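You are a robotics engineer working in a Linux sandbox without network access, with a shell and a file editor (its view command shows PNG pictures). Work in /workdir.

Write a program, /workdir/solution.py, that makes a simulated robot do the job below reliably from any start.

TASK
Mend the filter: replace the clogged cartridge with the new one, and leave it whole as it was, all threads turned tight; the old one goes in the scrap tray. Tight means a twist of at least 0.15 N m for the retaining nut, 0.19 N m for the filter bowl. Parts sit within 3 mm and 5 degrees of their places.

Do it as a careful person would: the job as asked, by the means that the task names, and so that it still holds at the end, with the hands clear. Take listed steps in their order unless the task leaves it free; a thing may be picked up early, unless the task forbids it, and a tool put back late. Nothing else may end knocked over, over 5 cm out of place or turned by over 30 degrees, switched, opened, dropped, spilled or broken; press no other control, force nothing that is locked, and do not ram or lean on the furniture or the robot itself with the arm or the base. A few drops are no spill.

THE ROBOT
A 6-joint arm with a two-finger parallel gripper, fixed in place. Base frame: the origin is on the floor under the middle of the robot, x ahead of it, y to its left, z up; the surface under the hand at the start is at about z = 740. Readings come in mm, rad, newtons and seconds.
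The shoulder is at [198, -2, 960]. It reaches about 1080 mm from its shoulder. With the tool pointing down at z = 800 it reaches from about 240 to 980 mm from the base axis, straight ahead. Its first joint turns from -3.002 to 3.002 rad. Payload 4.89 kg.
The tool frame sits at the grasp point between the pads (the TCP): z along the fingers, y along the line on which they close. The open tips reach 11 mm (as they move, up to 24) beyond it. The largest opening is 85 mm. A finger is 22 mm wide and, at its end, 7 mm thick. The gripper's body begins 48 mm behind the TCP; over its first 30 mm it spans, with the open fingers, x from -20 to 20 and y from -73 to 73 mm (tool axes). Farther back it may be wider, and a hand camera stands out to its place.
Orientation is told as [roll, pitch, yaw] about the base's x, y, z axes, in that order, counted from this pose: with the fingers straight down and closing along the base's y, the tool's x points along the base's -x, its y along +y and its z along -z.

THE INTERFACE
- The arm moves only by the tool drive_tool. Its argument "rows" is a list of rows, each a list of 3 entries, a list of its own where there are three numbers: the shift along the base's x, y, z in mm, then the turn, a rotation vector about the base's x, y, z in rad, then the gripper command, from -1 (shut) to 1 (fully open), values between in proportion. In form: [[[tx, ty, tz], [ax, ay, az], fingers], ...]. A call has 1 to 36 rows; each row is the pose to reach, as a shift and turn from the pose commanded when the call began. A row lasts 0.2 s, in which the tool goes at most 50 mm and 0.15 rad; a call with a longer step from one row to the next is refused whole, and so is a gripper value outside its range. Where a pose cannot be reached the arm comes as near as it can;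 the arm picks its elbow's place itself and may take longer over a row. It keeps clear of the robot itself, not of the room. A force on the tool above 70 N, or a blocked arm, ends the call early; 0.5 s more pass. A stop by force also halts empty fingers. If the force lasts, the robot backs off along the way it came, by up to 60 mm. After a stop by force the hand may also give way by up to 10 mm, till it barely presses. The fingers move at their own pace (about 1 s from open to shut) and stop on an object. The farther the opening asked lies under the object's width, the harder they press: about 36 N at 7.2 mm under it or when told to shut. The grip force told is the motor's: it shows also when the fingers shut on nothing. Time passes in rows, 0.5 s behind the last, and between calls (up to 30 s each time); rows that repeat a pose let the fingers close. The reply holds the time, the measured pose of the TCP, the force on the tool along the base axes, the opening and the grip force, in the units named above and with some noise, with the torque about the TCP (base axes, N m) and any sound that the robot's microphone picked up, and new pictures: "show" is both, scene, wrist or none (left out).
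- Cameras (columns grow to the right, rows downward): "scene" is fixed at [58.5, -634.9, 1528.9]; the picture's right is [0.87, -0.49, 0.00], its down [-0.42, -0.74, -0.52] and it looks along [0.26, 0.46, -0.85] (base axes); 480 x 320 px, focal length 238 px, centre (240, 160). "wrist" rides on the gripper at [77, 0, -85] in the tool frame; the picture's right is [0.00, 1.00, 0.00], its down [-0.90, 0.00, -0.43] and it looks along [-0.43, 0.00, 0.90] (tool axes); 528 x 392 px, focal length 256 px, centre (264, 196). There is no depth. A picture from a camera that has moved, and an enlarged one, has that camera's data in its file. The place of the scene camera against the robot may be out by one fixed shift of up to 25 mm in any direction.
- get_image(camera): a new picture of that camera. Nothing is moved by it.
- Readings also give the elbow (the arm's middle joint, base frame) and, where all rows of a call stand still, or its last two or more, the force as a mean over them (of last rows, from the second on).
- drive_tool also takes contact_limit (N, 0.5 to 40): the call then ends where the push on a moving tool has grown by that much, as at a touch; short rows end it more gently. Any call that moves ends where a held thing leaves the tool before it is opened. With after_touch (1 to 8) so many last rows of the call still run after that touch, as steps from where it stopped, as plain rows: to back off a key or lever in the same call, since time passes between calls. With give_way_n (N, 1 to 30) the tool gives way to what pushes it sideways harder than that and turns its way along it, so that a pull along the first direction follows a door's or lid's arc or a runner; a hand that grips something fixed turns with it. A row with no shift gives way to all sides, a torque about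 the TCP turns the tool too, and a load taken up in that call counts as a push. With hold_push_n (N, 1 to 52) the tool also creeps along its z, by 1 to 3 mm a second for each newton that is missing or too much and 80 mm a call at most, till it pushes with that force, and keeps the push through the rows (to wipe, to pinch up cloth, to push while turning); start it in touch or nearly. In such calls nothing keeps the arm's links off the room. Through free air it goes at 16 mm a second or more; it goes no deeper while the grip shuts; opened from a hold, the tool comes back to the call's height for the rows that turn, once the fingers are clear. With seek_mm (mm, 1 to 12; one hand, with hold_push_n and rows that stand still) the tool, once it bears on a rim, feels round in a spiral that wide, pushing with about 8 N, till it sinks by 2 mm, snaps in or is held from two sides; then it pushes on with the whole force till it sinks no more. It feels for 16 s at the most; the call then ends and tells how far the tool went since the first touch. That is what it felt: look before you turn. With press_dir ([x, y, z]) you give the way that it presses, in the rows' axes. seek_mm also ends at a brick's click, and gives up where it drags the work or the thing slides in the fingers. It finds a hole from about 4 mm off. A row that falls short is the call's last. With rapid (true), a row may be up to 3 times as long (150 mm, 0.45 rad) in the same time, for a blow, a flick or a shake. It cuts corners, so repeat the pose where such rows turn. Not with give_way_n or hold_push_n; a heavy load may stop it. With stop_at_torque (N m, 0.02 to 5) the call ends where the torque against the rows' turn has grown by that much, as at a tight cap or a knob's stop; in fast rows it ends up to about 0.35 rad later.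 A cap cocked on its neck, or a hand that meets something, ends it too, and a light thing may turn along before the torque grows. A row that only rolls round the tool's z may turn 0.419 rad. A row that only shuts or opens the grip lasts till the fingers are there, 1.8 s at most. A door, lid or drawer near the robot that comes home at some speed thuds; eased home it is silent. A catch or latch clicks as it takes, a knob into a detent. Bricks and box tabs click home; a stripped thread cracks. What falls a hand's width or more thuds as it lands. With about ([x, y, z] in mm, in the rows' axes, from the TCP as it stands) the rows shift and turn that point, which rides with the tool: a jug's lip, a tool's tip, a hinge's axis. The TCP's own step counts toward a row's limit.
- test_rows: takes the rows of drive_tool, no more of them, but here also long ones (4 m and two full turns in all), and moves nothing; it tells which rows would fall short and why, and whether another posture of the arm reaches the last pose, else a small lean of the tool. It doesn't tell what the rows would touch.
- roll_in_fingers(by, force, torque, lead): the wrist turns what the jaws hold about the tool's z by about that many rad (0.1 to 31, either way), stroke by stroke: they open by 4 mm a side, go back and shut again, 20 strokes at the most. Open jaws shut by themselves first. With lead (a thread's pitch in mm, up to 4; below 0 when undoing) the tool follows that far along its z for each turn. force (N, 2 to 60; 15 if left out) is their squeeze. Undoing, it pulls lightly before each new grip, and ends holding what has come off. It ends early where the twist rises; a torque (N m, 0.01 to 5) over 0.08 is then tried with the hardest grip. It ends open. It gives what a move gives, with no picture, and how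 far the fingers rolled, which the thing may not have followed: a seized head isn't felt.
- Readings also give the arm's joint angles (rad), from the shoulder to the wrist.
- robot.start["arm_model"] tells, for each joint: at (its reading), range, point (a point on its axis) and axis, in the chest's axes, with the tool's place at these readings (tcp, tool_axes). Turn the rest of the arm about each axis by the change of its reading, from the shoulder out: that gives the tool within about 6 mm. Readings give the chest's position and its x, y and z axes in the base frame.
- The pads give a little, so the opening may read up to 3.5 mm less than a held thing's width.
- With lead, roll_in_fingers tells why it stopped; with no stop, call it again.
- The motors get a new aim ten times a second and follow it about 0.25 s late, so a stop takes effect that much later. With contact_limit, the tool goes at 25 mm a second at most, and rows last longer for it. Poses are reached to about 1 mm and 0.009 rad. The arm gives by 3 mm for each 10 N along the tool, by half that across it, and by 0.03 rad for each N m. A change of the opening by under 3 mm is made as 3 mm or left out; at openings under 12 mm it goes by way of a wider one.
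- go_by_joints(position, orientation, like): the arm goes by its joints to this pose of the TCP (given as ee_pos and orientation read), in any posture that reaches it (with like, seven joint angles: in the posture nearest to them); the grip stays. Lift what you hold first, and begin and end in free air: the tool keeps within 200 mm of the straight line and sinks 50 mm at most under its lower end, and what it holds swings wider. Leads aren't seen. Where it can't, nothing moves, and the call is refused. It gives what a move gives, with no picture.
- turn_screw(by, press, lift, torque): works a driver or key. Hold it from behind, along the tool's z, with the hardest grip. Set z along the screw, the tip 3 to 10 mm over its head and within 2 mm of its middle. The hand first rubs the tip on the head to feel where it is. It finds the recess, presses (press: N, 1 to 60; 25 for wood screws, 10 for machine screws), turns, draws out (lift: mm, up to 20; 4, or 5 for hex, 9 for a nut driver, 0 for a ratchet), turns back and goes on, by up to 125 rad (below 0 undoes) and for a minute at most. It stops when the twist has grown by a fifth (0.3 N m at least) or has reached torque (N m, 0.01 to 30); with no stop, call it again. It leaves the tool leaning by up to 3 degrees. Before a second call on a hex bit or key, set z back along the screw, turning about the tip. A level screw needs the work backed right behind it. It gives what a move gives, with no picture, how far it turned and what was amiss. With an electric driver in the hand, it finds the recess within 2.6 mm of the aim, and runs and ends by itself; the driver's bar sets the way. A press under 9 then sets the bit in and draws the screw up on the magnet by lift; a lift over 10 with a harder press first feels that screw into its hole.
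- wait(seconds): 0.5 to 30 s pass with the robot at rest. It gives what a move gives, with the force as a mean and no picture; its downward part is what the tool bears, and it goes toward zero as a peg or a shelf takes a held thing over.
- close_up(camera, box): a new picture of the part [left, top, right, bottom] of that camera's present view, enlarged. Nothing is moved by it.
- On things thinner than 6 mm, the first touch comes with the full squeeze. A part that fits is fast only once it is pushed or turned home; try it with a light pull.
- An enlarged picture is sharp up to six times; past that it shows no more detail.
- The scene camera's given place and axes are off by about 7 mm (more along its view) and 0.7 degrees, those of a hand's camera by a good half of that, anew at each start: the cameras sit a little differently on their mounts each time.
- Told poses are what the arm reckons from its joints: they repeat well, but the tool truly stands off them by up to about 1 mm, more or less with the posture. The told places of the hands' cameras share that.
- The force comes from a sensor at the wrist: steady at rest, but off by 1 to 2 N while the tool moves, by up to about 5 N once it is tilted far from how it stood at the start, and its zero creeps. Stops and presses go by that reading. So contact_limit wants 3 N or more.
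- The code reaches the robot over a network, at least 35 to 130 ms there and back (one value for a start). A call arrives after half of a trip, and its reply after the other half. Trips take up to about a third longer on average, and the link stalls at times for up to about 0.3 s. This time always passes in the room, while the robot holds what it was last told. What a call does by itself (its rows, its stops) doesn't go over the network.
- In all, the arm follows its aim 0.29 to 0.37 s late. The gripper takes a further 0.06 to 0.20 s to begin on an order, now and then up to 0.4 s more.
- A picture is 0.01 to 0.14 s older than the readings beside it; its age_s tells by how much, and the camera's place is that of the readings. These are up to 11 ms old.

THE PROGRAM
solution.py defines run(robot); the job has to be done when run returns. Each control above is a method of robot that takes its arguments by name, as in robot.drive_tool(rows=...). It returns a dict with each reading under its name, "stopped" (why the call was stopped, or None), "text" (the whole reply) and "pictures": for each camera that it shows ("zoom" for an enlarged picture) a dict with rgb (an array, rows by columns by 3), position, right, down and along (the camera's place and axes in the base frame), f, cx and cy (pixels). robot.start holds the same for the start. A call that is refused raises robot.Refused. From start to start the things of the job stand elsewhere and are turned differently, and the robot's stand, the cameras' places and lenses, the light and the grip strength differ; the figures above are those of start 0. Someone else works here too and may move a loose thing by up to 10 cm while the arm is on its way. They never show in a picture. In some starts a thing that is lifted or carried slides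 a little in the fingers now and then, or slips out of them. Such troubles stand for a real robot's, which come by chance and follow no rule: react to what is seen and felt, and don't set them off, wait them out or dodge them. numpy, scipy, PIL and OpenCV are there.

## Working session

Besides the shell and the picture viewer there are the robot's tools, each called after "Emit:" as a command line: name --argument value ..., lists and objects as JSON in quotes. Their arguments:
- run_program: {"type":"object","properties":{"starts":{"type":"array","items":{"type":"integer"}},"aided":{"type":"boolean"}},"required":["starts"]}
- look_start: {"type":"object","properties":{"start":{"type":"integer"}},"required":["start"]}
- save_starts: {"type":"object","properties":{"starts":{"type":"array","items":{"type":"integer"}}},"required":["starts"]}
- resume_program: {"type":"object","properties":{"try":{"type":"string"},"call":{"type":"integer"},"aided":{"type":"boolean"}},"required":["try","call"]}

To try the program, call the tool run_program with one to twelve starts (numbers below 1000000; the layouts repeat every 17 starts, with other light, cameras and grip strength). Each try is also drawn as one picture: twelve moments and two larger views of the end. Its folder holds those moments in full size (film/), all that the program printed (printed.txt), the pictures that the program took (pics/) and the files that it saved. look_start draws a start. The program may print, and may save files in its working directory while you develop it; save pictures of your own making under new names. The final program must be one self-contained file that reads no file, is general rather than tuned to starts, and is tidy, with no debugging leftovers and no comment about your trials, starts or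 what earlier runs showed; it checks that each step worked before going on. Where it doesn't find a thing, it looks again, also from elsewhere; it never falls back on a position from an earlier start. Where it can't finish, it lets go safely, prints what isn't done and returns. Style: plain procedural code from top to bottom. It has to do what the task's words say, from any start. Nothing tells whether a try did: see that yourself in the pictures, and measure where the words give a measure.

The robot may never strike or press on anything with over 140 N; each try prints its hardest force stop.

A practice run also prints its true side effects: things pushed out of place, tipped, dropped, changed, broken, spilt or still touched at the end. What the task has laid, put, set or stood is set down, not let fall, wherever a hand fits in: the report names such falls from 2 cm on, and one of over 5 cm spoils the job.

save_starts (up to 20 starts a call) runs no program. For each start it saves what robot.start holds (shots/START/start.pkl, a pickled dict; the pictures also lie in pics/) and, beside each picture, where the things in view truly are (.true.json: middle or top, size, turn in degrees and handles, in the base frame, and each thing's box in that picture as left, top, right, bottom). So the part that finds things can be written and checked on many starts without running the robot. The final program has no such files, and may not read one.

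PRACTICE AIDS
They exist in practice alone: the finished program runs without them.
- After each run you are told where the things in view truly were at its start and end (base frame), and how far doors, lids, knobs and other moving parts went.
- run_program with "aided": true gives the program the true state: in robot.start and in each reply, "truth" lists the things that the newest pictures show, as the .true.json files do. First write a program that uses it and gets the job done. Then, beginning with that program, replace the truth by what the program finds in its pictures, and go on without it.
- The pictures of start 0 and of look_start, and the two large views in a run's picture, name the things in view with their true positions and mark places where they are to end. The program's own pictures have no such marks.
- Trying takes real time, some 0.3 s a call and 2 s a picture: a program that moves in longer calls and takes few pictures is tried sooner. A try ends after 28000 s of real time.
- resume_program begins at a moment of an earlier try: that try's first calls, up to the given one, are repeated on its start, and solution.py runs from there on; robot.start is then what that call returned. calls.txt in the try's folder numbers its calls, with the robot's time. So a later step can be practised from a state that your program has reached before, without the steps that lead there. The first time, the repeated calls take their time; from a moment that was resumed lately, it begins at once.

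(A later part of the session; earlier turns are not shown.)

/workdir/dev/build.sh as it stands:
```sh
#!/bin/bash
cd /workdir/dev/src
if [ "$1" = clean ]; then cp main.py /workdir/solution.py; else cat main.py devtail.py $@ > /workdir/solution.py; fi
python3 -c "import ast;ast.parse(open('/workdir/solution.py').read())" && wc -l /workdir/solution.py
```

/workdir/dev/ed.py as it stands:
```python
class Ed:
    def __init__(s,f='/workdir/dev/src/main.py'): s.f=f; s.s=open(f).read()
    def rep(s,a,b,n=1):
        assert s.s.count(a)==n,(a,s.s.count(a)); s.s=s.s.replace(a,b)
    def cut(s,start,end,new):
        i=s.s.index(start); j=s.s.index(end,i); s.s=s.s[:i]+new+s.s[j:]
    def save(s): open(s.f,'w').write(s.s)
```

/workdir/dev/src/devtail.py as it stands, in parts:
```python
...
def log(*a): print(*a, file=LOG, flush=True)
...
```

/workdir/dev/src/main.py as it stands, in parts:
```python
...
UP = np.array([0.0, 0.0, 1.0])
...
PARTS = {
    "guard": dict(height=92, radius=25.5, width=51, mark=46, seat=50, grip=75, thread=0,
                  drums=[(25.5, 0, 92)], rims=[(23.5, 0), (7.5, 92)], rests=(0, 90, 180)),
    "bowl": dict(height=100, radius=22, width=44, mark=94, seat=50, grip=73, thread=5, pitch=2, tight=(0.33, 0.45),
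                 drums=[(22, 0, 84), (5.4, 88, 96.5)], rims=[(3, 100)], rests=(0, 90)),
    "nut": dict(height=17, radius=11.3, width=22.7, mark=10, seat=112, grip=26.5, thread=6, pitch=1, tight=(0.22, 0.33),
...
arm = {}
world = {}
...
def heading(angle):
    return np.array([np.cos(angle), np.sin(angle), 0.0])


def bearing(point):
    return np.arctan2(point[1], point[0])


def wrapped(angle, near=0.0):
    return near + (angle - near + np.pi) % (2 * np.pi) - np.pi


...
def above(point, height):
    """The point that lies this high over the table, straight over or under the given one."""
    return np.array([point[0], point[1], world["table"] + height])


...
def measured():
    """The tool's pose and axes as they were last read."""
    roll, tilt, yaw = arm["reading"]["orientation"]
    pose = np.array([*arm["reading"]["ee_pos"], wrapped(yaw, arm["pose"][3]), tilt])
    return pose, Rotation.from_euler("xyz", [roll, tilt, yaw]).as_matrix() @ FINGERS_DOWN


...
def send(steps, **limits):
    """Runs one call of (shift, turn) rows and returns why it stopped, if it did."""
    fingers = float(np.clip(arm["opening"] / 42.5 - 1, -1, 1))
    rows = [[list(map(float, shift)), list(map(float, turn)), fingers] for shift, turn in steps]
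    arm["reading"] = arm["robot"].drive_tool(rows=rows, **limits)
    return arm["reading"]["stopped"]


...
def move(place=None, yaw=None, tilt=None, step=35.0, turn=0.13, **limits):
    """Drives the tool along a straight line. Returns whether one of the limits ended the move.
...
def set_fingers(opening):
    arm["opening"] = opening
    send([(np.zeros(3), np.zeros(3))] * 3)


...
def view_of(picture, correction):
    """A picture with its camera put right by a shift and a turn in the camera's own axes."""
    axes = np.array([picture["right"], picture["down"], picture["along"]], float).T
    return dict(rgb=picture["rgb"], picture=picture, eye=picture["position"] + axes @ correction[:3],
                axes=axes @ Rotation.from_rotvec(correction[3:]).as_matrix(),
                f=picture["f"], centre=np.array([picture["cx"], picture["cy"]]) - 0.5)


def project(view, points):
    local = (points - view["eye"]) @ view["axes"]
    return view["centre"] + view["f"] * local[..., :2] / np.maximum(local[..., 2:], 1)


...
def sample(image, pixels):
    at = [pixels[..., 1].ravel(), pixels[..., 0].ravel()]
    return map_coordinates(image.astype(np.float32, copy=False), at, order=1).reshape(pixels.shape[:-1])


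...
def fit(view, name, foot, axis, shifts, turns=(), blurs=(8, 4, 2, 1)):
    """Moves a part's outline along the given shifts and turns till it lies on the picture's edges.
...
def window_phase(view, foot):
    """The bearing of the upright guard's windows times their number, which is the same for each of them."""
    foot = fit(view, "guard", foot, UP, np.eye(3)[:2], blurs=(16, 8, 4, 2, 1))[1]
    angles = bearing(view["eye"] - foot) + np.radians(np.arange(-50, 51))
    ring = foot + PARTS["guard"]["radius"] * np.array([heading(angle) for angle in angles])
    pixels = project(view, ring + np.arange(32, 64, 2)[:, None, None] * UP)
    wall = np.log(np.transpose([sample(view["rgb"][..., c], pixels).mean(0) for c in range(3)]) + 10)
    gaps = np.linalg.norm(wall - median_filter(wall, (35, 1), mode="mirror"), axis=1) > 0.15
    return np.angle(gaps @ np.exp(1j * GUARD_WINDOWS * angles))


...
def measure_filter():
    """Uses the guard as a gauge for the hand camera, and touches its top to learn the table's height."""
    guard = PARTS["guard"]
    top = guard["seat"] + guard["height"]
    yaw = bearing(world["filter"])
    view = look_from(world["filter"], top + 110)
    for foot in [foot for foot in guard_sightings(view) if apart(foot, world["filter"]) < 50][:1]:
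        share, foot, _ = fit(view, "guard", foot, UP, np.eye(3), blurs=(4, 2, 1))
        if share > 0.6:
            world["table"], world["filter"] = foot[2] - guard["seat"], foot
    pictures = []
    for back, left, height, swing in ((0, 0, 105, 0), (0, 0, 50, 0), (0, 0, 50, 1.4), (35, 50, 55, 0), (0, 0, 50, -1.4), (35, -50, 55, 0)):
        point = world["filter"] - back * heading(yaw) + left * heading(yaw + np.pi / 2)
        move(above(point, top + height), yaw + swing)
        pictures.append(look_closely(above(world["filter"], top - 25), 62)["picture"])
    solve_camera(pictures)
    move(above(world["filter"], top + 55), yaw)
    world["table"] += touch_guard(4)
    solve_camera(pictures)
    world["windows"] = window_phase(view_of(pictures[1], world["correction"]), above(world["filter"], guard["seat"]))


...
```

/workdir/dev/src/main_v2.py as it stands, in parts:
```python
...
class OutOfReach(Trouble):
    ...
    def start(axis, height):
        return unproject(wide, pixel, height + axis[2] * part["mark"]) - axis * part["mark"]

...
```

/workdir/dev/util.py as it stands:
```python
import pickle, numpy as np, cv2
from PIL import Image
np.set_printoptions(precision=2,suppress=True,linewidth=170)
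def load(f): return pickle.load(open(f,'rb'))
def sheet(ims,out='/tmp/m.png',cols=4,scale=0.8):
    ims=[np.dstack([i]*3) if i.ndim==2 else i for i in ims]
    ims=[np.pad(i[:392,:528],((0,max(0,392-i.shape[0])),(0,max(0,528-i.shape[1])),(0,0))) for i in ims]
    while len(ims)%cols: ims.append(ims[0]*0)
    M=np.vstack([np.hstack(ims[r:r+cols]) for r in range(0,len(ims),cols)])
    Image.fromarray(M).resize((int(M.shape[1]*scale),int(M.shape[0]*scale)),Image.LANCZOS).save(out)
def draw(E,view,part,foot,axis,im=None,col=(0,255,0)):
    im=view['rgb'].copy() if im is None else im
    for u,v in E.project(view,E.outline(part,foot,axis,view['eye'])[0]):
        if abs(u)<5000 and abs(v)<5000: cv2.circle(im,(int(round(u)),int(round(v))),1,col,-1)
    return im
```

```bash
cd /workdir; for s in 110 106 101 109; do echo == $s; grep "window_phase" runs/029_start$s/log.txt | awk '{$1=$1};1' | tr '\n' ' '; echo; grep -A200 "> put_on guard" runs/029_start$s/log.txt | grep "drive\|TRUTH bowl guard\|HELD\|offset_from" | cut -c1-130 | awk '{$1=$1};1' | head -14; done; python3 - <<'E'
import pickle,glob
for s in (110,106,101,109):
    out=[]
    for f in sorted(glob.glob(f'/workdir/runs/029_start{s}/p0*.pkl'))[-6:]:
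        d=pickle.load(open(f,'rb')); out+=[(f[-8:-4],t['yaw'],t['centre'][2]) for t in d['truth'] if t['name']=='bowl guard']
    print(s,out)
E
```

```text
== 110
< window_phase -0.79 < window_phase -0.50 
443 drive n13 t1076.1 p[529.9, -507.9, 985.0] o[-0.002, 0.0, -0.754] F[0.0, 0.5, -0.6] Tz0.0 w51.1 g28.4
444 drive n8 t1078.3 p[569.6, -649.7, 985.3] o[0.004, 0.001, -0.831] F[-0.1, 0.4, 0.0] Tz0.0 w51.1 g27.7
446 drive n3 t1080.0 p[569.6, -649.6, 985.1] o[0.004, 0.001, -0.887] F[0.7, 0.2, 0.0] Tz0.0 w51.1 g28.1
> offset_from_grip guard
< offset_from_grip [0.46 1.39 0. ]
448 drive n3 t1081.7 p[568.9, -651.5, 985.5] o[0.004, 0.001, -0.887] F[0.2, 0.4, -0.3] Tz0.01 w51.1 g28.5
449 drive n24 t1087.1 p[569.2, -651.1, 890.3] o[0.004, 0.001, -0.887] F[-0.2, 0.5, 0.0] Tz0.02 w51.1 g28.2 {'contact_limit'
450 drive n6 t1088.9 p[569.0, -651.1, 875.2] o[0.004, 0.001, -0.887] F[0.4, -0.5, 0.2] Tz0.03 w51.1 g28.2 {'contact_limit':
451 drive n10 t1090.9 p[569.0, -650.7, 867.1] o[0.004, 0.001, -0.887] F[-0.2, 0.8, 1.6] Tz0.02 w51.1 g28.1 {'contact_limit'
452 drive n3 t1092.4 p[569.2, -651.7, 867.4] o[0.004, 0.001, -0.887] F[-0.1, 0.7, -0.1] Tz0.02 w63.1 g0.1
452 TRUTH bowl guard [570.0, -650.0, 837.0] yaw 177.0 tilt 0
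453 drive n4 t1093.8 p[568.8, -651.3, 936.7] o[0.004, 0.001, -0.887] F[-0.4, 0.3, 0.0] Tz0.01 w63.1 g0.1
454 drive n3 t1095.0 p[569.9, -650.4, 936.6] o[0.003, 0.002, -0.841] F[-0.1, 0.2, 0.0] Tz0.01 w63.1 g0.0
455 drive n3 t1096.9 p[569.9, -650.5, 936.6] o[0.003, 0.002, -0.833] F[0.3, 0.4, -0.2] Tz0.01 w30.5 g0.0
== 106
< window_phase -0.76 < window_phase -0.75 
442 drive n13 t1136.5 p[420.4, -599.9, 985.4] o[0.003, 0.001, -0.939] F[-0.1, 0.0, -0.8] Tz0.03 w50.7 g42.8
443 drive n8 t1138.9 p[519.6, -700.4, 985.0] o[0.007, 0.002, -0.916] F[-0.3, 0.1, -0.5] Tz0.03 w50.7 g42.8
445 drive n3 t1140.8 p[519.6, -700.4, 985.1] o[0.007, 0.002, -0.916] F[-0.3, 0.3, -0.3] Tz0.01 w50.7 g42.1
> offset_from_grip guard
< offset_from_grip [-0.67 0.63 0. ]
447 drive n3 t1142.6 p[520.4, -701.1, 985.1] o[0.007, 0.002, -0.916] F[-0.5, 0.1, 0.0] Tz0.02 w50.7 g42.5
448 drive n24 t1148.2 p[520.6, -701.1, 890.6] o[0.007, 0.002, -0.916] F[0.1, 0.0, -0.4] Tz0.02 w50.7 g41.9 {'contact_limit'
449 drive n6 t1150.3 p[520.6, -700.9, 874.3] o[0.007, 0.002, -0.916] F[0.1, 0.3, -0.1] Tz0.02 w50.7 g41.1 {'contact_limit':
450 drive n10 t1152.5 p[520.4, -700.9, 867.1] o[0.005, 0.002, -0.916] F[-0.3, 0.4, 1.8] Tz0.04 w50.7 g41.5 {'contact_limit'
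451 drive n3 t1154.3 p[520.4, -700.9, 867.1] o[0.005, 0.002, -0.916] F[0.2, 0.5, 0.7] Tz0.02 w62.4 g0.1
452 drive n4 t1155.9 p[520.1, -700.6, 936.1] o[0.005, 0.002, -0.916] F[-0.5, 0.3, -0.3] Tz0.01 w62.4 g0.0
453 drive n3 t1157.3 p[520.1, -700.7, 936.1] o[0.005, 0.002, -0.916] F[-0.4, 0.0, -0.2] Tz0.01 w62.4 g0.0
454 drive n3 t1159.2 p[520.1, -700.7, 936.1] o[0.005, 0.002, -0.916] F[-0.6, -0.1, -0.1] Tz0.01 w29.7 g0.0
455 drive n24 t1164.8 p[520.1, -700.7, 911.9] o[0.005, 0.002, -0.916] F[-0.2, 0.4, 0.0] Tz0.03 w29.7 g0.2 {'contact_limit
== 101
< window_phase -0.80 < window_phase -0.81 
462 drive n13 t1141.9 p[421.0, -651.1, 985.1] o[-0.002, 0.0, -0.984] F[0.5, 1.0, -0.9] Tz-0.01 w50.5 g34.5
463 drive n8 t1144.2 p[520.2, -750.5, 985.5] o[0.0, 0.002, -0.953] F[0.3, 1.0, -0.3] Tz0.0 w50.5 g34.4
465 drive n3 t1145.9 p[520.2, -750.5, 985.4] o[0.0, 0.002, -0.953] F[0.5, 0.9, -0.3] Tz-0.01 w50.5 g35.0
> offset_from_grip guard
< offset_from_grip [-0.59 0.39 0. ]
467 drive n3 t1147.6 p[520.6, -751.5, 984.9] o[0.0, 0.002, -0.953] F[0.7, 1.0, -0.8] Tz-0.01 w50.5 g34.6
468 drive n24 t1153.1 p[521.1, -750.8, 890.7] o[0.0, 0.002, -0.953] F[0.0, 1.1, -0.4] Tz0.01 w50.5 g35.0 {'contact_limit':
468 HELD bowl guard [0.65 0.38 1.7 ] tilt 2
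469 drive n6 t1155.0 p[520.7, -750.8, 875.3] o[-0.002, 0.002, -0.953] F[0.8, 1.5, 0.5] Tz-0.02 w50.5 g34.2 {'contact_limit'
469 HELD bowl guard [ 0.99 -0.04 2.3 ] tilt 2
470 drive n10 t1156.5 p[520.7, -750.5, 871.8] o[0.0, 0.002, -0.953] F[1.0, 1.0, -0.8] Tz-0.01 w50.5 g34.3 {'contact_limit':
470 HELD bowl guard [ 0.75 -0.28 1.8 ] tilt 2
471 drive n3 t1174.0 p[520.1, -749.0, 868.1] o[-0.009, -0.014, -0.958] F[-1.9, -9.5, 6.0] Tz-0.01 w50.5 g34.1 {'hold_push_n
471 HELD bowl guard [0.49 0.2 2.1 ] tilt 1
== 109
< window_phase -0.70 < window_phase -0.59 
446 drive n13 t1101.2 p[419.0, -549.8, 984.8] o[0.003, 0.003, -0.915] F[-0.4, -0.6, -0.1] Tz-0.04 w51.1 g36.2
447 drive n8 t1103.5 p[520.1, -650.1, 984.8] o[0.003, 0.003, -0.889] F[-0.7, -0.4, -0.1] Tz-0.04 w51.1 g35.5
449 drive n3 t1105.1 p[520.0, -650.1, 984.6] o[0.003, 0.004, -0.906] F[-0.4, -0.2, -0.1] Tz-0.04 w51.1 g36.4
> offset_from_grip guard
< offset_from_grip [-0.39 0.29 0. ]
451 drive n3 t1106.8 p[520.8, -650.7, 984.7] o[0.003, 0.004, -0.906] F[-0.8, -0.6, 0.7] Tz-0.03 w51.1 g36.2
452 drive n24 t1112.3 p[520.5, -650.8, 890.7] o[0.003, 0.004, -0.906] F[-0.2, -0.9, 0.5] Tz-0.02 w51.1 g36.0 {'contact_limi
453 drive n6 t1114.2 p[520.6, -650.6, 874.4] o[0.003, 0.004, -0.906] F[-0.2, -0.3, 0.0] Tz-0.02 w51.1 g35.9 {'contact_limit
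454 drive n10 t1116.3 p[520.4, -650.3, 866.4] o[0.003, 0.004, -0.906] F[-0.3, -0.5, 1.2] Tz-0.03 w51.1 g36.5 {'contact_limi
455 drive n3 t1118.0 p[520.4, -650.2, 866.4] o[0.003, 0.004, -0.906] F[-0.1, -0.5, 0.8] Tz-0.03 w62.6 g0.2
456 drive n4 t1119.5 p[520.2, -650.7, 936.2] o[0.003, 0.004, -0.906] F[-0.1, -1.0, 0.2] Tz-0.05 w62.6 g0.0
457 drive n3 t1120.8 p[520.2, -650.7, 936.1] o[0.003, 0.004, -0.888] F[0.1, -0.7, 0.2] Tz-0.04 w62.6 g0.0
458 drive n3 t1122.7 p[520.2, -650.7, 936.1] o[0.003, 0.004, -0.888] F[0.0, -0.8, 0.1] Tz-0.05 w30.1 g0.0
459 drive n24 t1128.2 p[520.1, -650.2, 911.5] o[0.003, 0.004, -0.888] F[-0.1, -0.8, 0.9] Tz-0.02 w30.1 g0.0 {'contact_lim
110 [('0435', -175.0, 786.0), ('0436', -175.0, 786.0), ('0439', -175.0, 786.0), ('0445', -180.0, 955.0), ('0447', 177.0, 955.0), ('0464', 177.0, 836.0)]
106 [('0434', 179.0, 786.0), ('0435', 179.0, 786.0), ('0438', 179.0, 786.0), ('0444', -180.0, 955.0), ('0446', -180.0, 955.0), ('0463', -178.0, 836.0)]
101 [('0454', 178.0, 786.0), ('0455', 178.0, 786.0), ('0458', 178.0, 786.0), ('0464', -180.0, 955.0), ('0466', -180.0, 955.0), ('0484', -179.0, 836.0)]
109 [('0438', 179.0, 786.0), ('0439', 179.0, 786.0), ('0442', 179.0, 786.0), ('0448', -180.0, 956.0), ('0450', 179.0, 956.0), ('0467', 179.0, 836.0)]
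```

```bash
cd /workdir/dev; cat > t_win.py <<'E'
import sys,glob,pickle,numpy as np
sys.path.insert(0,'src')
from main import *
from PIL import Image
import util
rows=[];ims=[]
def phase(view,foot,mode,thr,span):
    axis=UP
    sh,foot,axis=fit(view,'guard',foot,UP,np.eye(3)[:2],blurs=(16,8,4,2,1))
    if mode>=1: sh,foot,axis=fit(view,'guard',foot,UP,np.eye(3),np.eye(3)[:2] if mode==2 else (),blurs=(4,2,1))
    out=[]
    for thr,span in ((.15,50),(.1,50),(.25,50),(.15,42),(.15,60)):
        angles = bearing(view["eye"] - foot) + np.radians(np.arange(-span, span+1))
        ring = foot + 25.5 * np.array([heading(angle) for angle in angles])
        pixels = project(view, ring + np.arange(32, 64, 2)[:, None, None] * axis)
        wall = np.log(np.transpose([sample(view["rgb"][..., c], pixels).mean(0) for c in range(3)]) + 10)
        g = np.linalg.norm(wall - median_filter(wall, (35, 1), mode="mirror"), axis=1) > thr
        out.append(np.angle(g@np.exp(6j*angles)))
    return np.array(out),foot,axis
for run in sorted(glob.glob('../runs/02[0-9]_*'))+sorted(glob.glob('../runs/01[89]_*')):
    first=None
    for f in sorted(glob.glob(run+'/p0*.pkl')):
        d=pickle.load(open(f,'rb'))
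        if d['pic']['f']<300 or not d['truth']: continue
        t=[t for t in d['truth'] if t['name']=='bowl guard' and t['tilt']<4]
        if not t: continue
        t=t[0]; c=np.array(t['centre'],float); p=np.array(d['r']['ee_pos'])
        if first is None and 125<p[2]-c[2]+46<155 and c[2]>830 and int(f[-8:-4])<25: first=d['pic'],t['yaw'],c
        if d['holds']!='guard' or first is None: continue
        world.update(d['world'])
        view=view_of(d['pic'],world['correction']); v0=view_of(first[0],world['correction'])
        r=[];r0=[]
        for mode in range(3):
            a,foot,axis=phase(view,p-75*UP,mode,0,0); b=phase(v0,above(world['filter'],50),mode,0,0)[0]
            r.append(np.degrees(wrapped(a-6*np.radians(t['yaw'])))/6); r0.append(np.degrees(wrapped(b-6*np.radians(first[1])))/6)
        rows.append((r,r0))
        if '029_start110' in f: ims.append(util.draw(sys.modules['main'],view,PARTS['guard'],foot,axis)); print(np.round(r,1),np.round(r0,1),foot-p,axis)
R=np.array(rows); print(len(R))
print('hand sd',R[:,0].std(0).round(2)); print('first sd',R[:,1].std(0).round(2)); D=R[:,0]-R[:,1]; print('diff mean',D.mean(0).round(2),'max',abs(D).max(0).round(1))
util.sheet(ims,cols=2,scale=1)
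E
python3 t_win.py
```

```text
[[-4.8 -5.2 -4.5 -6.7 -3.1]
 [-4.8 -6.  -4.5 -6.6 -4.1]
 [-4.8 -6.  -4.5 -6.7 -4.2]] [[-7.5 -9.1 -6.  -6.7 -5.6]
 [-7.5 -8.7 -6.  -6.7 -6.2]
 [-7.4 -8.5 -6.1 -6.8 -6.1]] [  0.79   0.56 -75.89] [-0.  0.  1.]
[[-4.9 -5.7 -4.6 -6.9 -2.8]
 [-4.9 -5.5 -4.6 -6.8 -3.9]
 [-4.9 -5.5 -4.6 -6.8 -4.7]] [[-7.5 -9.1 -6.  -6.7 -5.6]
 [-7.5 -8.7 -6.  -6.7 -6.2]
 [-7.4 -8.5 -6.1 -6.8 -6.1]] [  1.17   0.72 -76.03] [-0.  0.  1.]
25
hand sd [[1.82 2.41 1.51 1.21 1.6 ]
 [1.31 2.09 0.87 0.82 1.04]
 [0.95 1.55 0.73 0.7  1.12]]
first sd [[1.05 1.29 0.75 0.53 0.91]
 [1.16 1.24 0.71 0.58 1.05]
 [1.07 1.26 0.75 0.53 0.95]]
diff mean [[ 0.19  0.63 -0.12 -0.41  0.23]
 [ 0.47  1.06  0.23 -0.07  0.29]
 [ 0.74  1.44  0.46  0.06  0.22]] max [[6.3 7.  5.7 4.2 3.9]
 [2.8 7.2 1.6 1.9 3.3]
 [3.6 5.2 1.7 1.7 3.1]]
```

View /tmp/m.png

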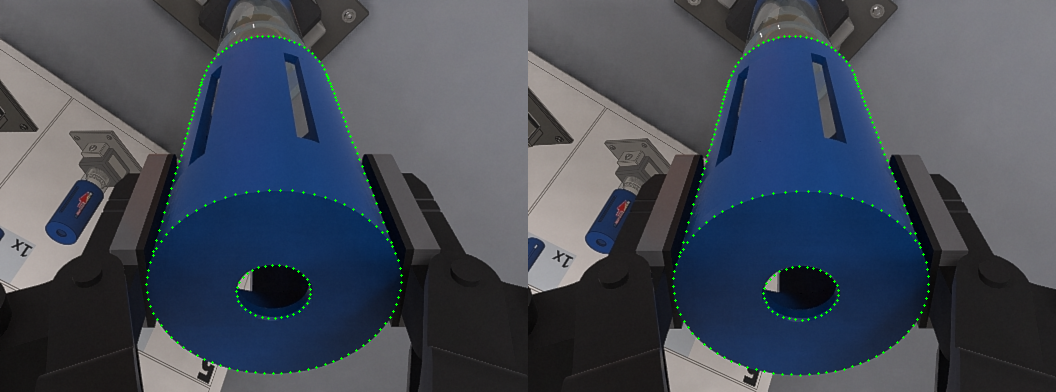

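```bash
cd /workdir/dev; python3 - <<'E'
from ed import Ed
e=Ed()
e.rep('''    foot = fit(view, "guard", foot, UP, np.eye(3)[:2], blurs=(16, 8, 4, 2, 1))[1]
    angles = bearing(view["eye"] - foot) + np.radians(np.arange(-50, 51))''','''    foot = fit(view, "guard", foot, UP, np.eye(3), blurs=(16, 8, 4, 2, 1))[1]
    angles = bearing(view["eye"] - foot) + np.radians(np.arange(-44, 45))''')
e.rep('axis=1) > 0.15\n','axis=1) > 0.22\n')
e.rep('''    for back, left, height, swing in ((0, 0, 105, 0), (0, 0, 50, 0), (0, 0, 50, 1.4), (35, 50, 55, 0), (0, 0, 50, -1.4), (35, -50, 55, 0)):
''','''    for back, left, height, swing in ((0, 0, 105, 0), (0, 0, 50, 0), (0, 0, 50, 1.4),
                                      (35, 50, 55, 0), (0, 0, 50, -1.4), (35, -50, 55, 0)):
''')
e.save()
s=open('t_win.py').read()
i=s.index("        r=[];r0=[]")
s=s[:i]+'''        a=window_phase(view,p-75*UP); b=window_phase(v0,above(world['filter'],50))
        rows.append(np.degrees(wrapped(a-6*np.radians(t['yaw'])-b+6*np.radians(first[1])))/6)
print(np.round(rows,1))
'''
open('t_win2.py','w').write(s)
E
python3 t_win2.py; cd ..; for s in 109 106 101 110; do grep -B1 -A0 "stop_at_torque': 0.\(45\|33\)}" runs/029_start$s/log.txt | grep "stop_at_torque': 0.\(45\|33\)} stopped" | sed 's/.*Tz/Tz/' | cut -c1-60 | tr '\n' '|'; echo; done; grep -h -o "heard[^]]*" runs/029*/log.txt | sort | uniq -c
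```

```text
[ 0.9  0.9 -1.1  0.4 -0.9 -0.9  0.3 -0.1 -0.6  0.5  0.7  0.2  0.1  0.9 -0.5  1.  -0.3 -0.4 -0.5  0.1  0.1  0.2  0.4  1.4  1.2]
Tz-0.19 w22.0 g36.7 {'stop_at_torque': 0.33} stopped in row |Tz-0.38 w43.8 g34.9 {'stop_at_torque': 0.33} stopped in row |Tz-0.38 w43.8 g37.1 {'stop_at_torque': 0.33} stopped in row |Tz-0.28 w43.8 g36.0 {'stop_at_torque': 0.45} stopped in row |
Tz-0.16 w22.1 g43.7 {'stop_at_torque': 0.33} stopped in row |Tz-0.33 w43.1 g41.4 {'stop_at_torque': 0.33} stopped in row |Tz-0.32 w43.7 g43.1 {'stop_at_torque': 0.33} stopped in row |Tz-0.35 w43.7 g42.5 {'stop_at_torque': 0.45} stopped in row |
Tz-0.16 w22.4 g35.6 {'stop_at_torque': 0.33} stopped in row |Tz-0.34 w44.1 g35.4 {'stop_at_torque': 0.33} stopped in row |Tz-0.35 w44.1 g35.4 {'stop_at_torque': 0.33} stopped in row |Tz-0.37 w44.1 g34.8 {'stop_at_torque': 0.45} stopped in row |
Tz-0.21 w22.3 g28.9 {'stop_at_torque': 0.33} stopped in row |Tz-0.32 w43.7 g27.6 {'stop_at_torque': 0.33} stopped in row |Tz-0.33 w43.7 g28.9 {'stop_at_torque': 0.33} stopped in row |Tz-0.32 w43.7 g28.3 {'stop_at_torque': 0.45} stopped in row |
      4 heard: pop'
      4 heard: snap'
```

```bash
cd /workdir/dev; ./build.sh; df -h /workdir | tail -1; du -sh ../runs
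```

```text
1299 /workdir/solution.py
/dev/vda        252G  5.0G   77G   7% /
3.6G	../runs
```

Emit:
run_program --starts '[112,113,114,115,116,117,118,119,120,121,122,123]' --aided false

```text
start 112: the program ran to its end; ended at 1150 s after 464 calls; force stops 0; side effects: none; picture: runs/030_start112/film.png
truly, at the start (base frame, mm): cartridge middle [569.0, 335.0, 757.0], turned 138.0 degrees; filter bowl middle [600.0, 470.0, 840.0], turned -90.0 degrees; bowl guard middle [600.0, 470.0, 836.0], turned -90.0 degrees; clogged cartridge middle [600.0, 470.0, 824.0], turned -90.0 degrees; scrap tray top [722.0, 150.0, 744.0], turned -99.0 degrees; scrap tray middle [722.0, 150.0, 752.0], turned -99.0 degrees
truly, at the end (base frame, mm): cartridge middle [600.0, 470.0, 824.0], turned 145.0 degrees; retaining nut middle [600.0, 470.0, 860.0], turned 169.0 degrees; filter bowl middle [600.0, 470.0, 840.0], turned -139.0 degrees; bowl guard middle [600.0, 470.0, 836.0], turned -90.0 degrees; clogged cartridge middle [722.0, 151.0, 761.0], turned -116.0 degrees; scrap tray top [722.0, 150.0, 744.0], turned -99.0 degrees; leaflet middle [787.0, 580.0, 873.0], turned -100.0 degrees
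The filter has its new cartridge and is whole and tight; the old one is in the tray.
calls 464 cpu 28

start 113: the program ran to its end; ended at 1245 s after 496 calls; force stops 0; side effects: none; picture: runs/030_start113/film.png
truly, at the start (base frame, mm): cartridge middle [398.0, -544.0, 757.0], turned -18.0 degrees; bowl guard middle [470.0, -650.0, 836.0], turned 180.0 degrees; scrap tray top [174.0, -715.0, 744.0], turned 154.0 degrees
truly, at the end (base frame, mm): cartridge middle [470.0, -650.0, 824.0], turned -65.0 degrees; retaining nut middle [470.0, -650.0, 860.0], turned -135.0 degrees; filter bowl middle [470.0, -650.0, 840.0], turned 130.0 degrees; bowl guard middle [470.0, -650.0, 836.0], turned -180.0 degrees; clogged cartridge middle [175.0, -716.0, 761.0], turned 146.0 degrees; scrap tray top [174.0, -715.0, 744.0], turned 154.0 degrees; leaflet middle [508.0, -901.0, 873.0], turned 166.0 degrees; scrap tray middle [174.0, -715.0, 752.0], turned 154.0 degrees
Trying again: the guard did not go onto the filter.
The filter has its new cartridge and is whole and tight; the old one is in the tray.
calls 496 cpu 29

start 114: the program ran to its end; ended at 1236 s after 502 calls; force stops 0; side effects: none; picture: runs/030_start114/film.png
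truly, at the start (base frame, mm): cartridge middle [513.0, 273.0, 757.0], turned 53.0 degrees; filter bowl middle [600.0, 470.0, 840.0], turned -90.0 degrees; bowl guard middle [600.0, 470.0, 836.0], turned -90.0 degrees; scrap tray top [641.0, 176.0, 744.0], turned -94.0 degrees
truly, at the end (base frame, mm): cartridge middle [600.0, 470.0, 824.0], turned 41.0 degrees; retaining nut middle [600.0, 470.0, 860.0], turned -16.0 degrees; filter bowl middle [600.0, 470.0, 840.0], turned -140.0 degrees; bowl guard middle [600.0, 470.0, 836.0], turned -90.0 degrees; clogged cartridge middle [643.0, 176.0, 761.0], turned -114.0 degrees; scrap tray top [641.0, 176.0, 744.0], turned -94.0 degrees; leaflet middle [819.0, 354.0, 873.0], turned -91.0 degrees; scrap tray middle [641.0, 176.0, 752.0], turned -94.0 degrees
Trying again: the nut is no longer where it was.
The filter has its new cartridge and is whole and tight; the old one is in the tray.
calls 502 cpu 29

start 115: the program ran to its end; ended at 1164 s after 467 calls; force stops 0; side effects: none; picture: runs/030_start115/film.png
truly, at the start (base frame, mm): cartridge middle [697.0, 608.0, 757.0], turned -81.0 degrees; filter bowl middle [600.0, 570.0, 840.0], turned -90.0 degrees; bowl guard middle [600.0, 570.0, 836.0], turned -90.0 degrees; scrap tray top [563.0, 330.0, 744.0], turned -5.0 degrees; scrap tray middle [563.0, 330.0, 752.0], turned -5.0 degrees
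truly, at the end (base frame, mm): retaining nut middle [600.0, 570.0, 860.0], turned 170.0 degrees; filter bowl middle [600.0, 570.0, 840.0], turned -140.0 degrees; bowl guard middle [600.0, 570.0, 836.0], turned -90.0 degrees; clogged cartridge middle [565.0, 330.0, 761.0], turned -80.0 degrees; scrap tray top [563.0, 330.0, 744.0], turned -5.0 degrees; leaflet middle [871.0, 546.0, 873.0], turned -99.0 degrees; scrap tray middle [563.0, 330.0, 752.0], turned -5.0 degrees
The filter has its new cartridge and is whole and tight; the old one is in the tray.
calls 467 cpu 27

start 116: the program ran to its end; ended at 1153 s after 464 calls; force stops 0; side effects: none; picture: runs/030_start116/film.png
truly, at the start (base frame, mm): cartridge middle [348.0, -585.0, 757.0], turned 100.0 degrees; filter bowl middle [520.0, -700.0, 840.0], turned 180.0 degrees; bowl guard middle [520.0, -700.0, 836.0], turned 180.0 degrees; clogged cartridge middle [520.0, -700.0, 824.0], turned 180.0 degrees
truly, at the end (base frame, mm): cartridge middle [520.0, -700.0, 824.0], turned 83.0 degrees; retaining nut middle [520.0, -700.0, 860.0], turned 80.0 degrees; filter bowl middle [520.0, -700.0, 840.0], turned 131.0 degrees; bowl guard middle [520.0, -700.0, 836.0], turned 179.0 degrees; clogged cartridge middle [274.0, -751.0, 761.0], turned 163.0 degrees; scrap tray top [276.0, -750.0, 744.0], turned -155.0 degrees; leaflet middle [527.0, -970.0, 873.0], turned 179.0 degrees; scrap tray middle [276.0, -750.0, 752.0], turned -155.0 degrees
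The filter has its new cartridge and is whole and tight; the old one is in the tray.
calls 464 cpu 26

start 117: the program ran to its end; ended at 1124 s after 464 calls; force stops 0; side effects: none; picture: runs/030_start117/film.png
truly, at the start (base frame, mm): cartridge middle [190.0, -738.0, 757.0], turned -51.0 degrees; filter bowl middle [420.0, -650.0, 840.0], turned 180.0 degrees; bowl guard middle [420.0, -650.0, 836.0], turned 180.0 degrees; scrap tray top [238.0, -574.0, 744.0], turned 111.0 degrees; scrap tray middle [238.0, -574.0, 752.0], turned 111.0 degrees
truly, at the end (base frame, mm): cartridge middle [420.0, -650.0, 824.0], turned -33.0 degrees; retaining nut middle [420.0, -650.0, 860.0], turned 82.0 degrees; filter bowl middle [420.0, -650.0, 840.0], turned 132.0 degrees; bowl guard middle [420.0, -650.0, 836.0], turned -179.0 degrees; clogged cartridge middle [238.0, -576.0, 761.0], turned -133.0 degrees; scrap tray top [238.0, -574.0, 744.0], turned 111.0 degrees; leaflet middle [523.0, -879.0, 873.0], turned 167.0 degrees; scrap tray middle [238.0, -574.0, 752.0], turned 111.0 degrees
The filter has its new cartridge and is whole and tight; the old one is in the tray.
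calls 464 cpu 27

start 118: the program ran to its end; ended at 1156 s after 472 calls; force stops 0; side effects: none; picture: runs/030_start118/film.png
truly, at the start (base frame, mm): cartridge middle [342.0, -791.0, 757.0], turned -145.0 degrees; bowl guard middle [520.0, -750.0, 836.0], turned 180.0 degrees; scrap tray top [265.0, -663.0, 744.0], turned -123.0 degrees
truly, at the end (base frame, mm): cartridge middle [520.0, -750.0, 824.0], turned -133.0 degrees; retaining nut middle [520.0, -750.0, 860.0], turned -130.0 degrees; filter bowl middle [520.0, -750.0, 840.0], turned 132.0 degrees; bowl guard middle [520.0, -750.0, 836.0], turned -180.0 degrees; leaflet middle [535.0, -1033.0, 873.0], turned 177.0 degrees; scrap tray middle [265.0, -663.0, 752.0], turned -123.0 degrees
The filter has its new cartridge and is whole and tight; the old one is in the tray.
calls 472 cpu 28

start 119: the program ran to its end; ended at 1125 s after 476 calls; force stops 0; side effects: none; picture: runs/030_start119/film.png
truly, at the start (base frame, mm): cartridge middle [485.0, -663.0, 757.0], turned 47.0 degrees; filter bowl middle [620.0, -650.0, 840.0], turned 180.0 degrees; bowl guard middle [620.0, -650.0, 836.0], turned 180.0 degrees; scrap tray top [333.0, -592.0, 744.0], turned 154.0 degrees; scrap tray middle [333.0, -592.0, 752.0], turned 154.0 degrees
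truly, at the end (base frame, mm): retaining nut middle [620.0, -650.0, 860.0], turned 80.0 degrees; filter bowl middle [620.0, -650.0, 840.0], turned 131.0 degrees; bowl guard middle [620.0, -650.0, 836.0], turned -179.0 degrees; clogged cartridge middle [334.0, -594.0, 761.0], turned 143.0 degrees; scrap tray top [333.0, -592.0, 744.0], turned 154.0 degrees; leaflet middle [571.0, -900.0, 873.0], turned -172.0 degrees; scrap tray middle [333.0, -592.0, 752.0], turned 154.0 degrees
Trying again: the new cartridge is no longer where it was.
The filter has its new cartridge and is whole and tight; the old one is in the tray.
calls 476 cpu 26

start 120: the program ran to its end; ended at 1174 s after 482 calls; force stops 0; side effects: none; picture: runs/030_start120/film.png
truly, at the start (base frame, mm): cartridge middle [257.0, -619.0, 757.0], turned 70.0 degrees; filter bowl middle [470.0, -700.0, 840.0], turned 180.0 degrees; bowl guard middle [470.0, -700.0, 836.0], turned 180.0 degrees; scrap tray top [264.0, -734.0, 744.0], turned -178.0 degrees; scrap tray middle [264.0, -734.0, 752.0], turned -178.0 degrees
truly, at the end (base frame, mm): cartridge middle [470.0, -700.0, 824.0], turned 79.0 degrees; retaining nut middle [470.0, -700.0, 860.0], turned 83.0 degrees; filter bowl middle [470.0, -700.0, 840.0], turned 131.0 degrees; bowl guard middle [470.0, -700.0, 836.0], turned -179.0 degrees; clogged cartridge middle [265.0, -736.0, 761.0], turned 95.0 degrees; scrap tray top [264.0, -734.0, 744.0], turned -178.0 degrees; scrap tray middle [264.0, -734.0, 752.0], turned -178.0 degrees; leaflet middle [402.0, -1014.0, 873.0], turned -180.0 degrees
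Trying again: the old cartridge slipped out of the fingers.
The filter has its new cartridge and is whole and tight; the old one is in the tray.
calls 482 cpu 26

start 121: the program ran to its end; ended at 1210 s after 485 calls; force stops 0; side effects: none; picture: runs/030_start121/film.png
truly, at the start (base frame, mm): cartridge middle [389.0, -553.0, 757.0], turned 143.0 degrees; bowl guard middle [470.0, -700.0, 836.0], turned 180.0 degrees; scrap tray top [223.0, -675.0, 744.0], turned -147.0 degrees
truly, at the end (base frame, mm): cartridge middle [470.0, -700.0, 824.0], turned -132.0 degrees; retaining nut middle [470.0, -700.0, 860.0], turned 82.0 degrees; filter bowl middle [470.0, -700.0, 840.0], turned 131.0 degrees; bowl guard middle [470.0, -700.0, 836.0], turned 180.0 degrees; clogged cartridge middle [223.0, -676.0, 761.0], turned 164.0 degrees; leaflet middle [399.0, -995.0, 873.0], turned 178.0 degrees; scrap tray middle [223.0, -675.0, 752.0], turned -147.0 degrees
Trying again: the guard has shifted in the fingers.
The filter has its new cartridge and is whole and tight; the old one is in the tray.
calls 485 cpu 27

start 122: the program ran to its end; ended at 1189 s after 477 calls; force stops 0; side effects: none; picture: runs/030_start122/film.png
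truly, at the start (base frame, mm): cartridge middle [438.0, -584.0, 757.0], turned 170.0 degrees; filter bowl middle [620.0, -650.0, 840.0], turned 180.0 degrees; bowl guard middle [620.0, -650.0, 836.0], turned 180.0 degrees; scrap tray top [405.0, -698.0, 744.0], turned 162.0 degrees; scrap tray middle [405.0, -698.0, 752.0], turned 162.0 degrees
truly, at the end (base frame, mm): retaining nut middle [620.0, -650.0, 860.0], turned 84.0 degrees; filter bowl middle [620.0, -650.0, 840.0], turned 132.0 degrees; bowl guard middle [620.0, -650.0, 836.0], turned 179.0 degrees; clogged cartridge middle [406.0, -699.0, 761.0], turned 143.0 degrees; scrap tray top [405.0, -698.0, 744.0], turned 162.0 degrees; leaflet middle [626.0, -892.0, 873.0], turned 177.0 degrees; scrap tray middle [405.0, -698.0, 752.0], turned 162.0 degrees
Trying again: the new cartridge is no longer where it was.
The filter has its new cartridge and is whole and tight; the old one is in the tray.
calls 477 cpu 27

start 123: the program ran to its end; ended at 1166 s after 465 calls; force stops 0; side effects: none; picture: runs/030_start123/film.png
truly, at the start (base frame, mm): cartridge middle [351.0, -665.0, 757.0], turned -132.0 degrees; bowl guard middle [520.0, -700.0, 836.0], turned 180.0 degrees; scrap tray top [223.0, -602.0, 744.0], turned 54.0 degrees; scrap tray middle [223.0, -602.0, 752.0], turned 54.0 degrees
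truly, at the end (base frame, mm): cartridge middle [520.0, -700.0, 824.0], turned -99.0 degrees; retaining nut middle [520.0, -700.0, 860.0], turned 80.0 degrees; filter bowl middle [520.0, -700.0, 840.0], turned 135.0 degrees; bowl guard middle [520.0, -700.0, 836.0], turned 179.0 degrees; clogged cartridge middle [224.0, -602.0, 761.0], turned 163.0 degrees; scrap tray top [223.0, -602.0, 744.0], turned 54.0 degrees; leaflet middle [484.0, -898.0, 873.0], turned -178.0 degrees; scrap tray middle [223.0, -602.0, 752.0], turned 54.0 degrees
The filter has its new cartridge and is whole and tight; the old one is in the tray.
calls 465 cpu 29
```

```bash
cd /workdir; for s in 113 114 118 116; do echo == $s; awk '/> put_on nut/,/> build bowl/' runs/030_start$s/log.txt | grep "stop_at_torque\|< stroke\|seek\|feel_down\|heard\|height_on\|offset_from" | sed -e 's/ t[0-9.]* p\[[-0-9.]*, [-0-9.]*,/ z/' -e 's/o\[[-0-9.]*, [-0-9.]*,/ yaw/' -e "s/{'stop_at_torque'//" | cut -c1-150 | awk '{$1=$1};1' > /tmp/x; head -5 /tmp/x; echo ...; grep -c "< stroke" /tmp/x; tail -16 /tmp/x; done
```

```text
== 113
> offset_from_grip nut
< offset_from_grip [0.7 0.76 0. ]
< feel_down 144.10
292 drive n23 z 884.0] yaw -2.297] F[-5.6, -0.3, -0.2] Tz0.03 w22.3 g33.2 : 0.22}
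< stroke (2.70,False)
...
17
347 drive n23 z 879.5] yaw -2.295] F[-3.3, -2.9, -0.3] Tz0.03 w22.9 g34.0 : 0.22}
< stroke (2.70,False)
352 drive n23 z 879.5] yaw -2.302] F[-4.5, -1.4, 0.3] Tz0.04 w22.9 g33.7 : 0.22}
< stroke (2.71,False)
357 drive n24 z 879.1] yaw -0.775] F[-1.8, -2.6, -0.7] Tz0.04 w22.3 g34.0 : 0.22}
358 drive n24 z 878.9] yaw -1.948] F[-4.9, -2.7, 0.0] Tz0.03 w22.3 g34.1 : 0.22}
359 drive n9 z 878.9] yaw -2.297] F[-4.9, -0.3, -0.2] Tz0.09 w22.3 g33.3 : 0.22}
< stroke (2.71,False)
364 drive n24 z 878.8] yaw 0.138] F[0.0, -0.3, -0.5] Tz-0.17 w22.0 g33.6 : 0.22} stopped in row 7: the torque grew by the amount asked; the co
< stroke (0.27,True)
369 drive n24 z 878.6] yaw 0.38] F[0.0, 0.1, -0.6] Tz-0.16 w22.9 g33.4 : 0.22} stopped in row 3: the torque grew by the amount asked; the comm
< stroke (0.04,True)
374 drive n24 z 879.3] yaw -0.037] F[0.3, -0.9, 0.6] Tz-0.13 w22.3 g34.0 : 0.33} stopped in row 12: the torque grew by the amount asked; the c
< stroke (0.45,True)
> height_on_filter nut
< height_on_filter -0.38
== 114
> offset_from_grip nut
< offset_from_grip [-0.53 -0.68 -0. ]
< feel_down 144.10
324 drive n23 z 884.0] yaw -0.686] F[-1.9, 4.9, 0.4] Tz-0.02 w22.3 g34.4 : 0.22}
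< stroke (2.70,False)
...
17
379 drive n23 z 879.8] yaw -0.688] F[-1.0, 3.9, 2.3] Tz0.03 w22.8 g34.8 : 0.22}
< stroke (2.70,False)
384 drive n23 z 879.2] yaw -0.686] F[-0.5, 5.3, -0.4] Tz0.03 w22.3 g34.6 : 0.22}
< stroke (2.70,False)
389 drive n24 z 879.3] yaw 0.838] F[0.6, 0.0, 2.2] Tz0.03 w22.1 g34.7 : 0.22}
390 drive n24 z 878.9] yaw -0.335] F[-0.6, 6.5, 2.1] Tz0.04 w22.1 g34.7 : 0.22}
391 drive n9 z 878.9] yaw -0.681] F[0.7, 5.5, 2.4] Tz0.07 w22.3 g34.7 : 0.22}
< stroke (2.69,False)
396 drive n24 z 878.5] yaw 1.77] F[0.8, -0.3, 0.2] Tz-0.17 w22.1 g34.9 : 0.22} stopped in row 6: the torque grew by the amount asked; the comm
< stroke (0.24,True)
401 drive n24 z 878.0] yaw 1.752] F[1.4, 0.8, -0.2] Tz-0.18 w22.1 g35.3 : 0.22} stopped in row 7: the torque grew by the amount asked; the com
< stroke (0.27,True)
406 drive n24 z 878.5] yaw 1.531] F[0.5, 0.2, -0.1] Tz-0.17 w22.3 g34.3 : 0.33} stopped in row 15: the torque grew by the amount asked; the co
< stroke (0.49,True)
> height_on_filter nut
< height_on_filter -0.42
== 118
> offset_from_grip nut
< offset_from_grip [ 0.05 -0.22 -0. ]
< feel_down 144.50
294 drive n23 z 884.8] yaw -2.314] F[-0.1, -0.1, 0.8] Tz0.01 w22.8 g33.1 : 0.22}
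< stroke (2.70,False)
...
17
349 drive n23 z 880.6] yaw -2.313] F[1.4, 2.2, 2.5] Tz0.02 w22.4 g33.2 : 0.22}
< stroke (2.70,False)
354 drive n23 z 879.8] yaw -2.318] F[1.0, 3.1, 1.3] Tz0.02 w22.8 g32.2 : 0.22}
< stroke (2.70,False)
359 drive n24 z 879.8] yaw -0.789] F[0.8, -0.2, 2.9] Tz0.02 w22.8 g32.7 : 0.22}
360 drive n24 z 879.6] yaw -1.967] F[0.5, 2.8, 4.3] Tz0.03 w22.8 g32.5 : 0.22}
361 drive n9 z 879.6] yaw -2.311] F[0.5, -1.9, 2.9] Tz0.06 w22.8 g32.8 : 0.22}
< stroke (2.69,False)
366 drive n24 z 879.3] yaw -0.007] F[0.3, -0.8, 0.2] Tz-0.18 w22.8 g32.7 : 0.22} stopped in row 9: the torque grew by the amount asked; the co
< stroke (0.40,True)
371 drive n24 z 879.2] yaw 0.232] F[1.3, -1.2, 0.8] Tz-0.18 w22.0 g32.8 : 0.22} stopped in row 4: the torque grew by the amount asked; the com
< stroke (0.16,True)
376 drive n24 z 878.1] yaw 0.044] F[0.6, 0.1, 0.7] Tz-0.12 w22.4 g32.9 : 0.33} stopped in row 10: the torque grew by the amount asked; the com
< stroke (0.35,True)
> height_on_filter nut
< height_on_filter -0.43
== 116
> offset_from_grip nut
< offset_from_grip [ 0.43 0.24 -0. ]
< feel_down 143.70
286 drive n23 z 884.0] yaw -2.286] F[4.0, -1.6, 3.0] Tz0.01 w22.8 g37.7 : 0.22}
< stroke (2.70,False)
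...
17
341 drive n23 z 879.8] yaw -2.279] F[3.2, -1.7, 2.6] Tz0.04 w22.8 g38.2 : 0.22}
< stroke (2.69,False)
346 drive n23 z 879.0] yaw -2.286] F[4.6, -0.7, 2.4] Tz0.02 w22.8 g38.0 : 0.22}
< stroke (2.71,False)
351 drive n24 z 878.6] yaw -0.761] F[0.4, 0.2, 1.1] Tz0.03 w22.8 g37.8 : 0.22}
352 drive n24 z 878.2] yaw -1.939] F[1.4, -0.6, -0.7] Tz0.05 w22.8 g37.8 : 0.22}
353 drive n9 z 878.1] yaw -2.283] F[1.3, -1.1, 0.1] Tz0.06 w22.8 g37.8 : 0.22}
< stroke (2.70,False)
358 drive n24 z 878.2] yaw 0.181] F[1.1, -0.5, -0.2] Tz-0.16 w22.4 g37.8 : 0.22} stopped in row 6: the torque grew by the amount asked; the co
< stroke (0.23,True)
363 drive n24 z 878.5] yaw 0.213] F[1.6, -0.7, 1.1] Tz-0.19 w22.0 g38.5 : 0.22} stopped in row 6: the torque grew by the amount asked; the com
< stroke (0.21,True)
368 drive n24 z 877.5] yaw 0.05] F[1.3, -1.8, 0.1] Tz-0.13 w22.4 g37.1 : 0.33} stopped in row 11: the torque grew by the amount asked; the com
< stroke (0.37,True)
> height_on_filter nut
< height_on_filter -0.65
```

```bash
cd /workdir; grep -n -A2 "stop_at_torque': 0.33} stopped\|stop_at_torque': 0.45}" runs/030_start118/log.txt | grep drive | cut -c1-110; sed -n 376,379p runs/030_start118/calls.txt; cat > dev/src/x_probe.py <<'E'
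def _run(robot):
    arm.update(robot=robot, reading=robot.start, pose=np.zeros(5), opening=50, holds=None)
    arm["pose"][3] = bearing(robot.start['ee_pos'])
    arm["pose"], arm["axes"] = measured()
    world.update(fitted=set())
    name = 'retaining nut' if abs(robot.start['grip_width']) < 45 else 'filter bowl'
    def yaw():
        return [(t['yaw']) for t in robot.get_image(camera='wrist')['truth'] if t['name'] == name]
    for sense in (-1, 1):
        set_fingers(0); z = arm['reading']['ft_torque'][2]; out = [(0, yaw())]
        for k in range(9):
            move(yaw=arm['pose'][3] + sense * 0.025); send([(np.zeros(3), np.zeros(3))] * 3)
            out.append((round(arm['reading']['ft_torque'][2] - z, 2), yaw()))
            if abs(out[-1][0]) > 0.42: break
        print(name, 'tighten' if sense < 0 else 'undo', ' '.join(f'{a}:{b}' for a, b in out))
        set_fingers(arm['reading']['grip_width'] + 12)
E
cd dev; sed -i 's/for sense in (-1, 1):/for sense in (1,):/; s/range(9)/range(14)/' src/x_probe.py; ./build.sh x_probe.py
```

```text
731: 376       drive n24 t933.5 p[520.9, -749.9, 878.1] o[0.004, 0.002, 0.044] F[0.6, 0.1, 0.7] Tz-0.12 w22.4 
733- 377     drive n3 t935.1 p[520.9, -750.0, 878.1] o[0.003, 0.002, 0.054] F[0.6, -0.6, 0.5] Tz0.01 w35.3 g0.
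821: 426       drive n24 t1068.2 p[520.3, -751.2, 863.9] o[0.001, 0.003, -1.834] F[-0.5, -2.7, 1.0] Tz-0.33 w4
823- 427     drive n3 t1069.9 p[520.8, -750.1, 864.1] o[0.002, 0.004, -1.824] F[0.2, -0.6, 0.2] Tz0.03 w55.1 g
828: 431       drive n24 t1078.6 p[521.4, -749.8, 863.9] o[0.002, 0.002, 0.34] F[0.1, -0.2, 0.9] Tz-0.34 w44.1
830- 432     drive n3 t1080.2 p[521.4, -749.8, 863.9] o[0.002, 0.002, 0.358] F[0.1, -0.5, 0.2] Tz0.01 w55.9 g0
835: 436       drive n24 t1085.7 p[519.8, -750.3, 864.1] o[0.001, 0.004, 0.368] F[-1.5, 0.3, 0.5] Tz-0.32 w44.
837- 437     drive n3 t1087.2 p[520.2, -750.2, 864.1] o[0.001, 0.004, 0.382] F[0.4, -0.3, 0.4] Tz0.01 w55.9 g0
376 933.5 s drive_tool
377 935.1 s drive_tool
378 936.6 s drive_tool
379 939.3 s drive_tool
1315 /workdir/solution.py
```

Emit:
resume_program --try "030_start118" --call 377 --aided true

```text
start 118: the program ran to its end; ended at 975 s after 45 calls; force stops 0; side effects: none; picture: runs/031_start118/film.png
truly, at the start (base frame, mm): cartridge middle [342.0, -791.0, 757.0], turned -145.0 degrees; bowl guard middle [520.0, -750.0, 836.0], turned 180.0 degrees; scrap tray top [265.0, -663.0, 744.0], turned -123.0 degrees
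truly, at the end (base frame, mm): cartridge middle [520.0, -750.0, 824.0], turned -133.0 degrees; baffle middle [520.0, -750.0, 846.0], turned 180.0 degrees; retaining nut middle [520.0, -750.0, 860.0], turned -113.0 degrees; filter bowl middle [540.0, -611.0, 790.0], turned -42.0 degrees; bowl guard middle [420.0, -650.0, 786.0], turned 178.0 degrees; leaflet middle [535.0, -1033.0, 873.0], turned 177.0 degrees; scrap tray middle [265.0, -663.0, 752.0], turned -123.0 degrees
retaining nut undo 0:[-130.0] -0.08:[-129.0] -0.04:[-129.0] -0.06:[-128.0] -0.05:[-127.0] -0.08:[-126.0] -0.09:[-124.0] -0.05:[-123.0] -0.06:[-122.0] -0.07:[-120.0] -0.06:[-119.0] -0.06:[-118.0] -0.06:[-116.0] -0.07:[-115.0] -0.04:[-113.0]
calls 45 cpu 0
```

Emit:
resume_program --try "030_start118" --call 437 --aided true

```text
start 118: the program ran to its end; ended at 1127 s after 45 calls; force stops 0; side effects: none; picture: runs/032_start118/film.png
truly, at the start (base frame, mm): cartridge middle [342.0, -791.0, 757.0], turned -145.0 degrees; bowl guard middle [520.0, -750.0, 836.0], turned 180.0 degrees; scrap tray top [265.0, -663.0, 744.0], turned -123.0 degrees
truly, at the end (base frame, mm): cartridge middle [520.0, -750.0, 824.0], turned -133.0 degrees; baffle middle [520.0, -750.0, 846.0], turned 179.0 degrees; retaining nut middle [520.0, -750.0, 860.0], turned -130.0 degrees; filter bowl middle [520.0, -750.0, 840.0], turned 151.0 degrees; bowl guard middle [420.0, -650.0, 786.0], turned 178.0 degrees; leaflet middle [535.0, -1033.0, 873.0], turned 177.0 degrees; scrap tray middle [265.0, -663.0, 752.0], turned -123.0 degrees
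filter bowl undo 0:[132.0] -0.34:[133.0] -0.33:[134.0] -0.32:[135.0] -0.34:[136.0] -0.32:[138.0] -0.26:[139.0] -0.31:[141.0] -0.26:[142.0] -0.22:[144.0] -0.21:[145.0] -0.21:[147.0] -0.19:[148.0] -0.17:[149.0] -0.12:[150.0]
calls 45 cpu 0
```

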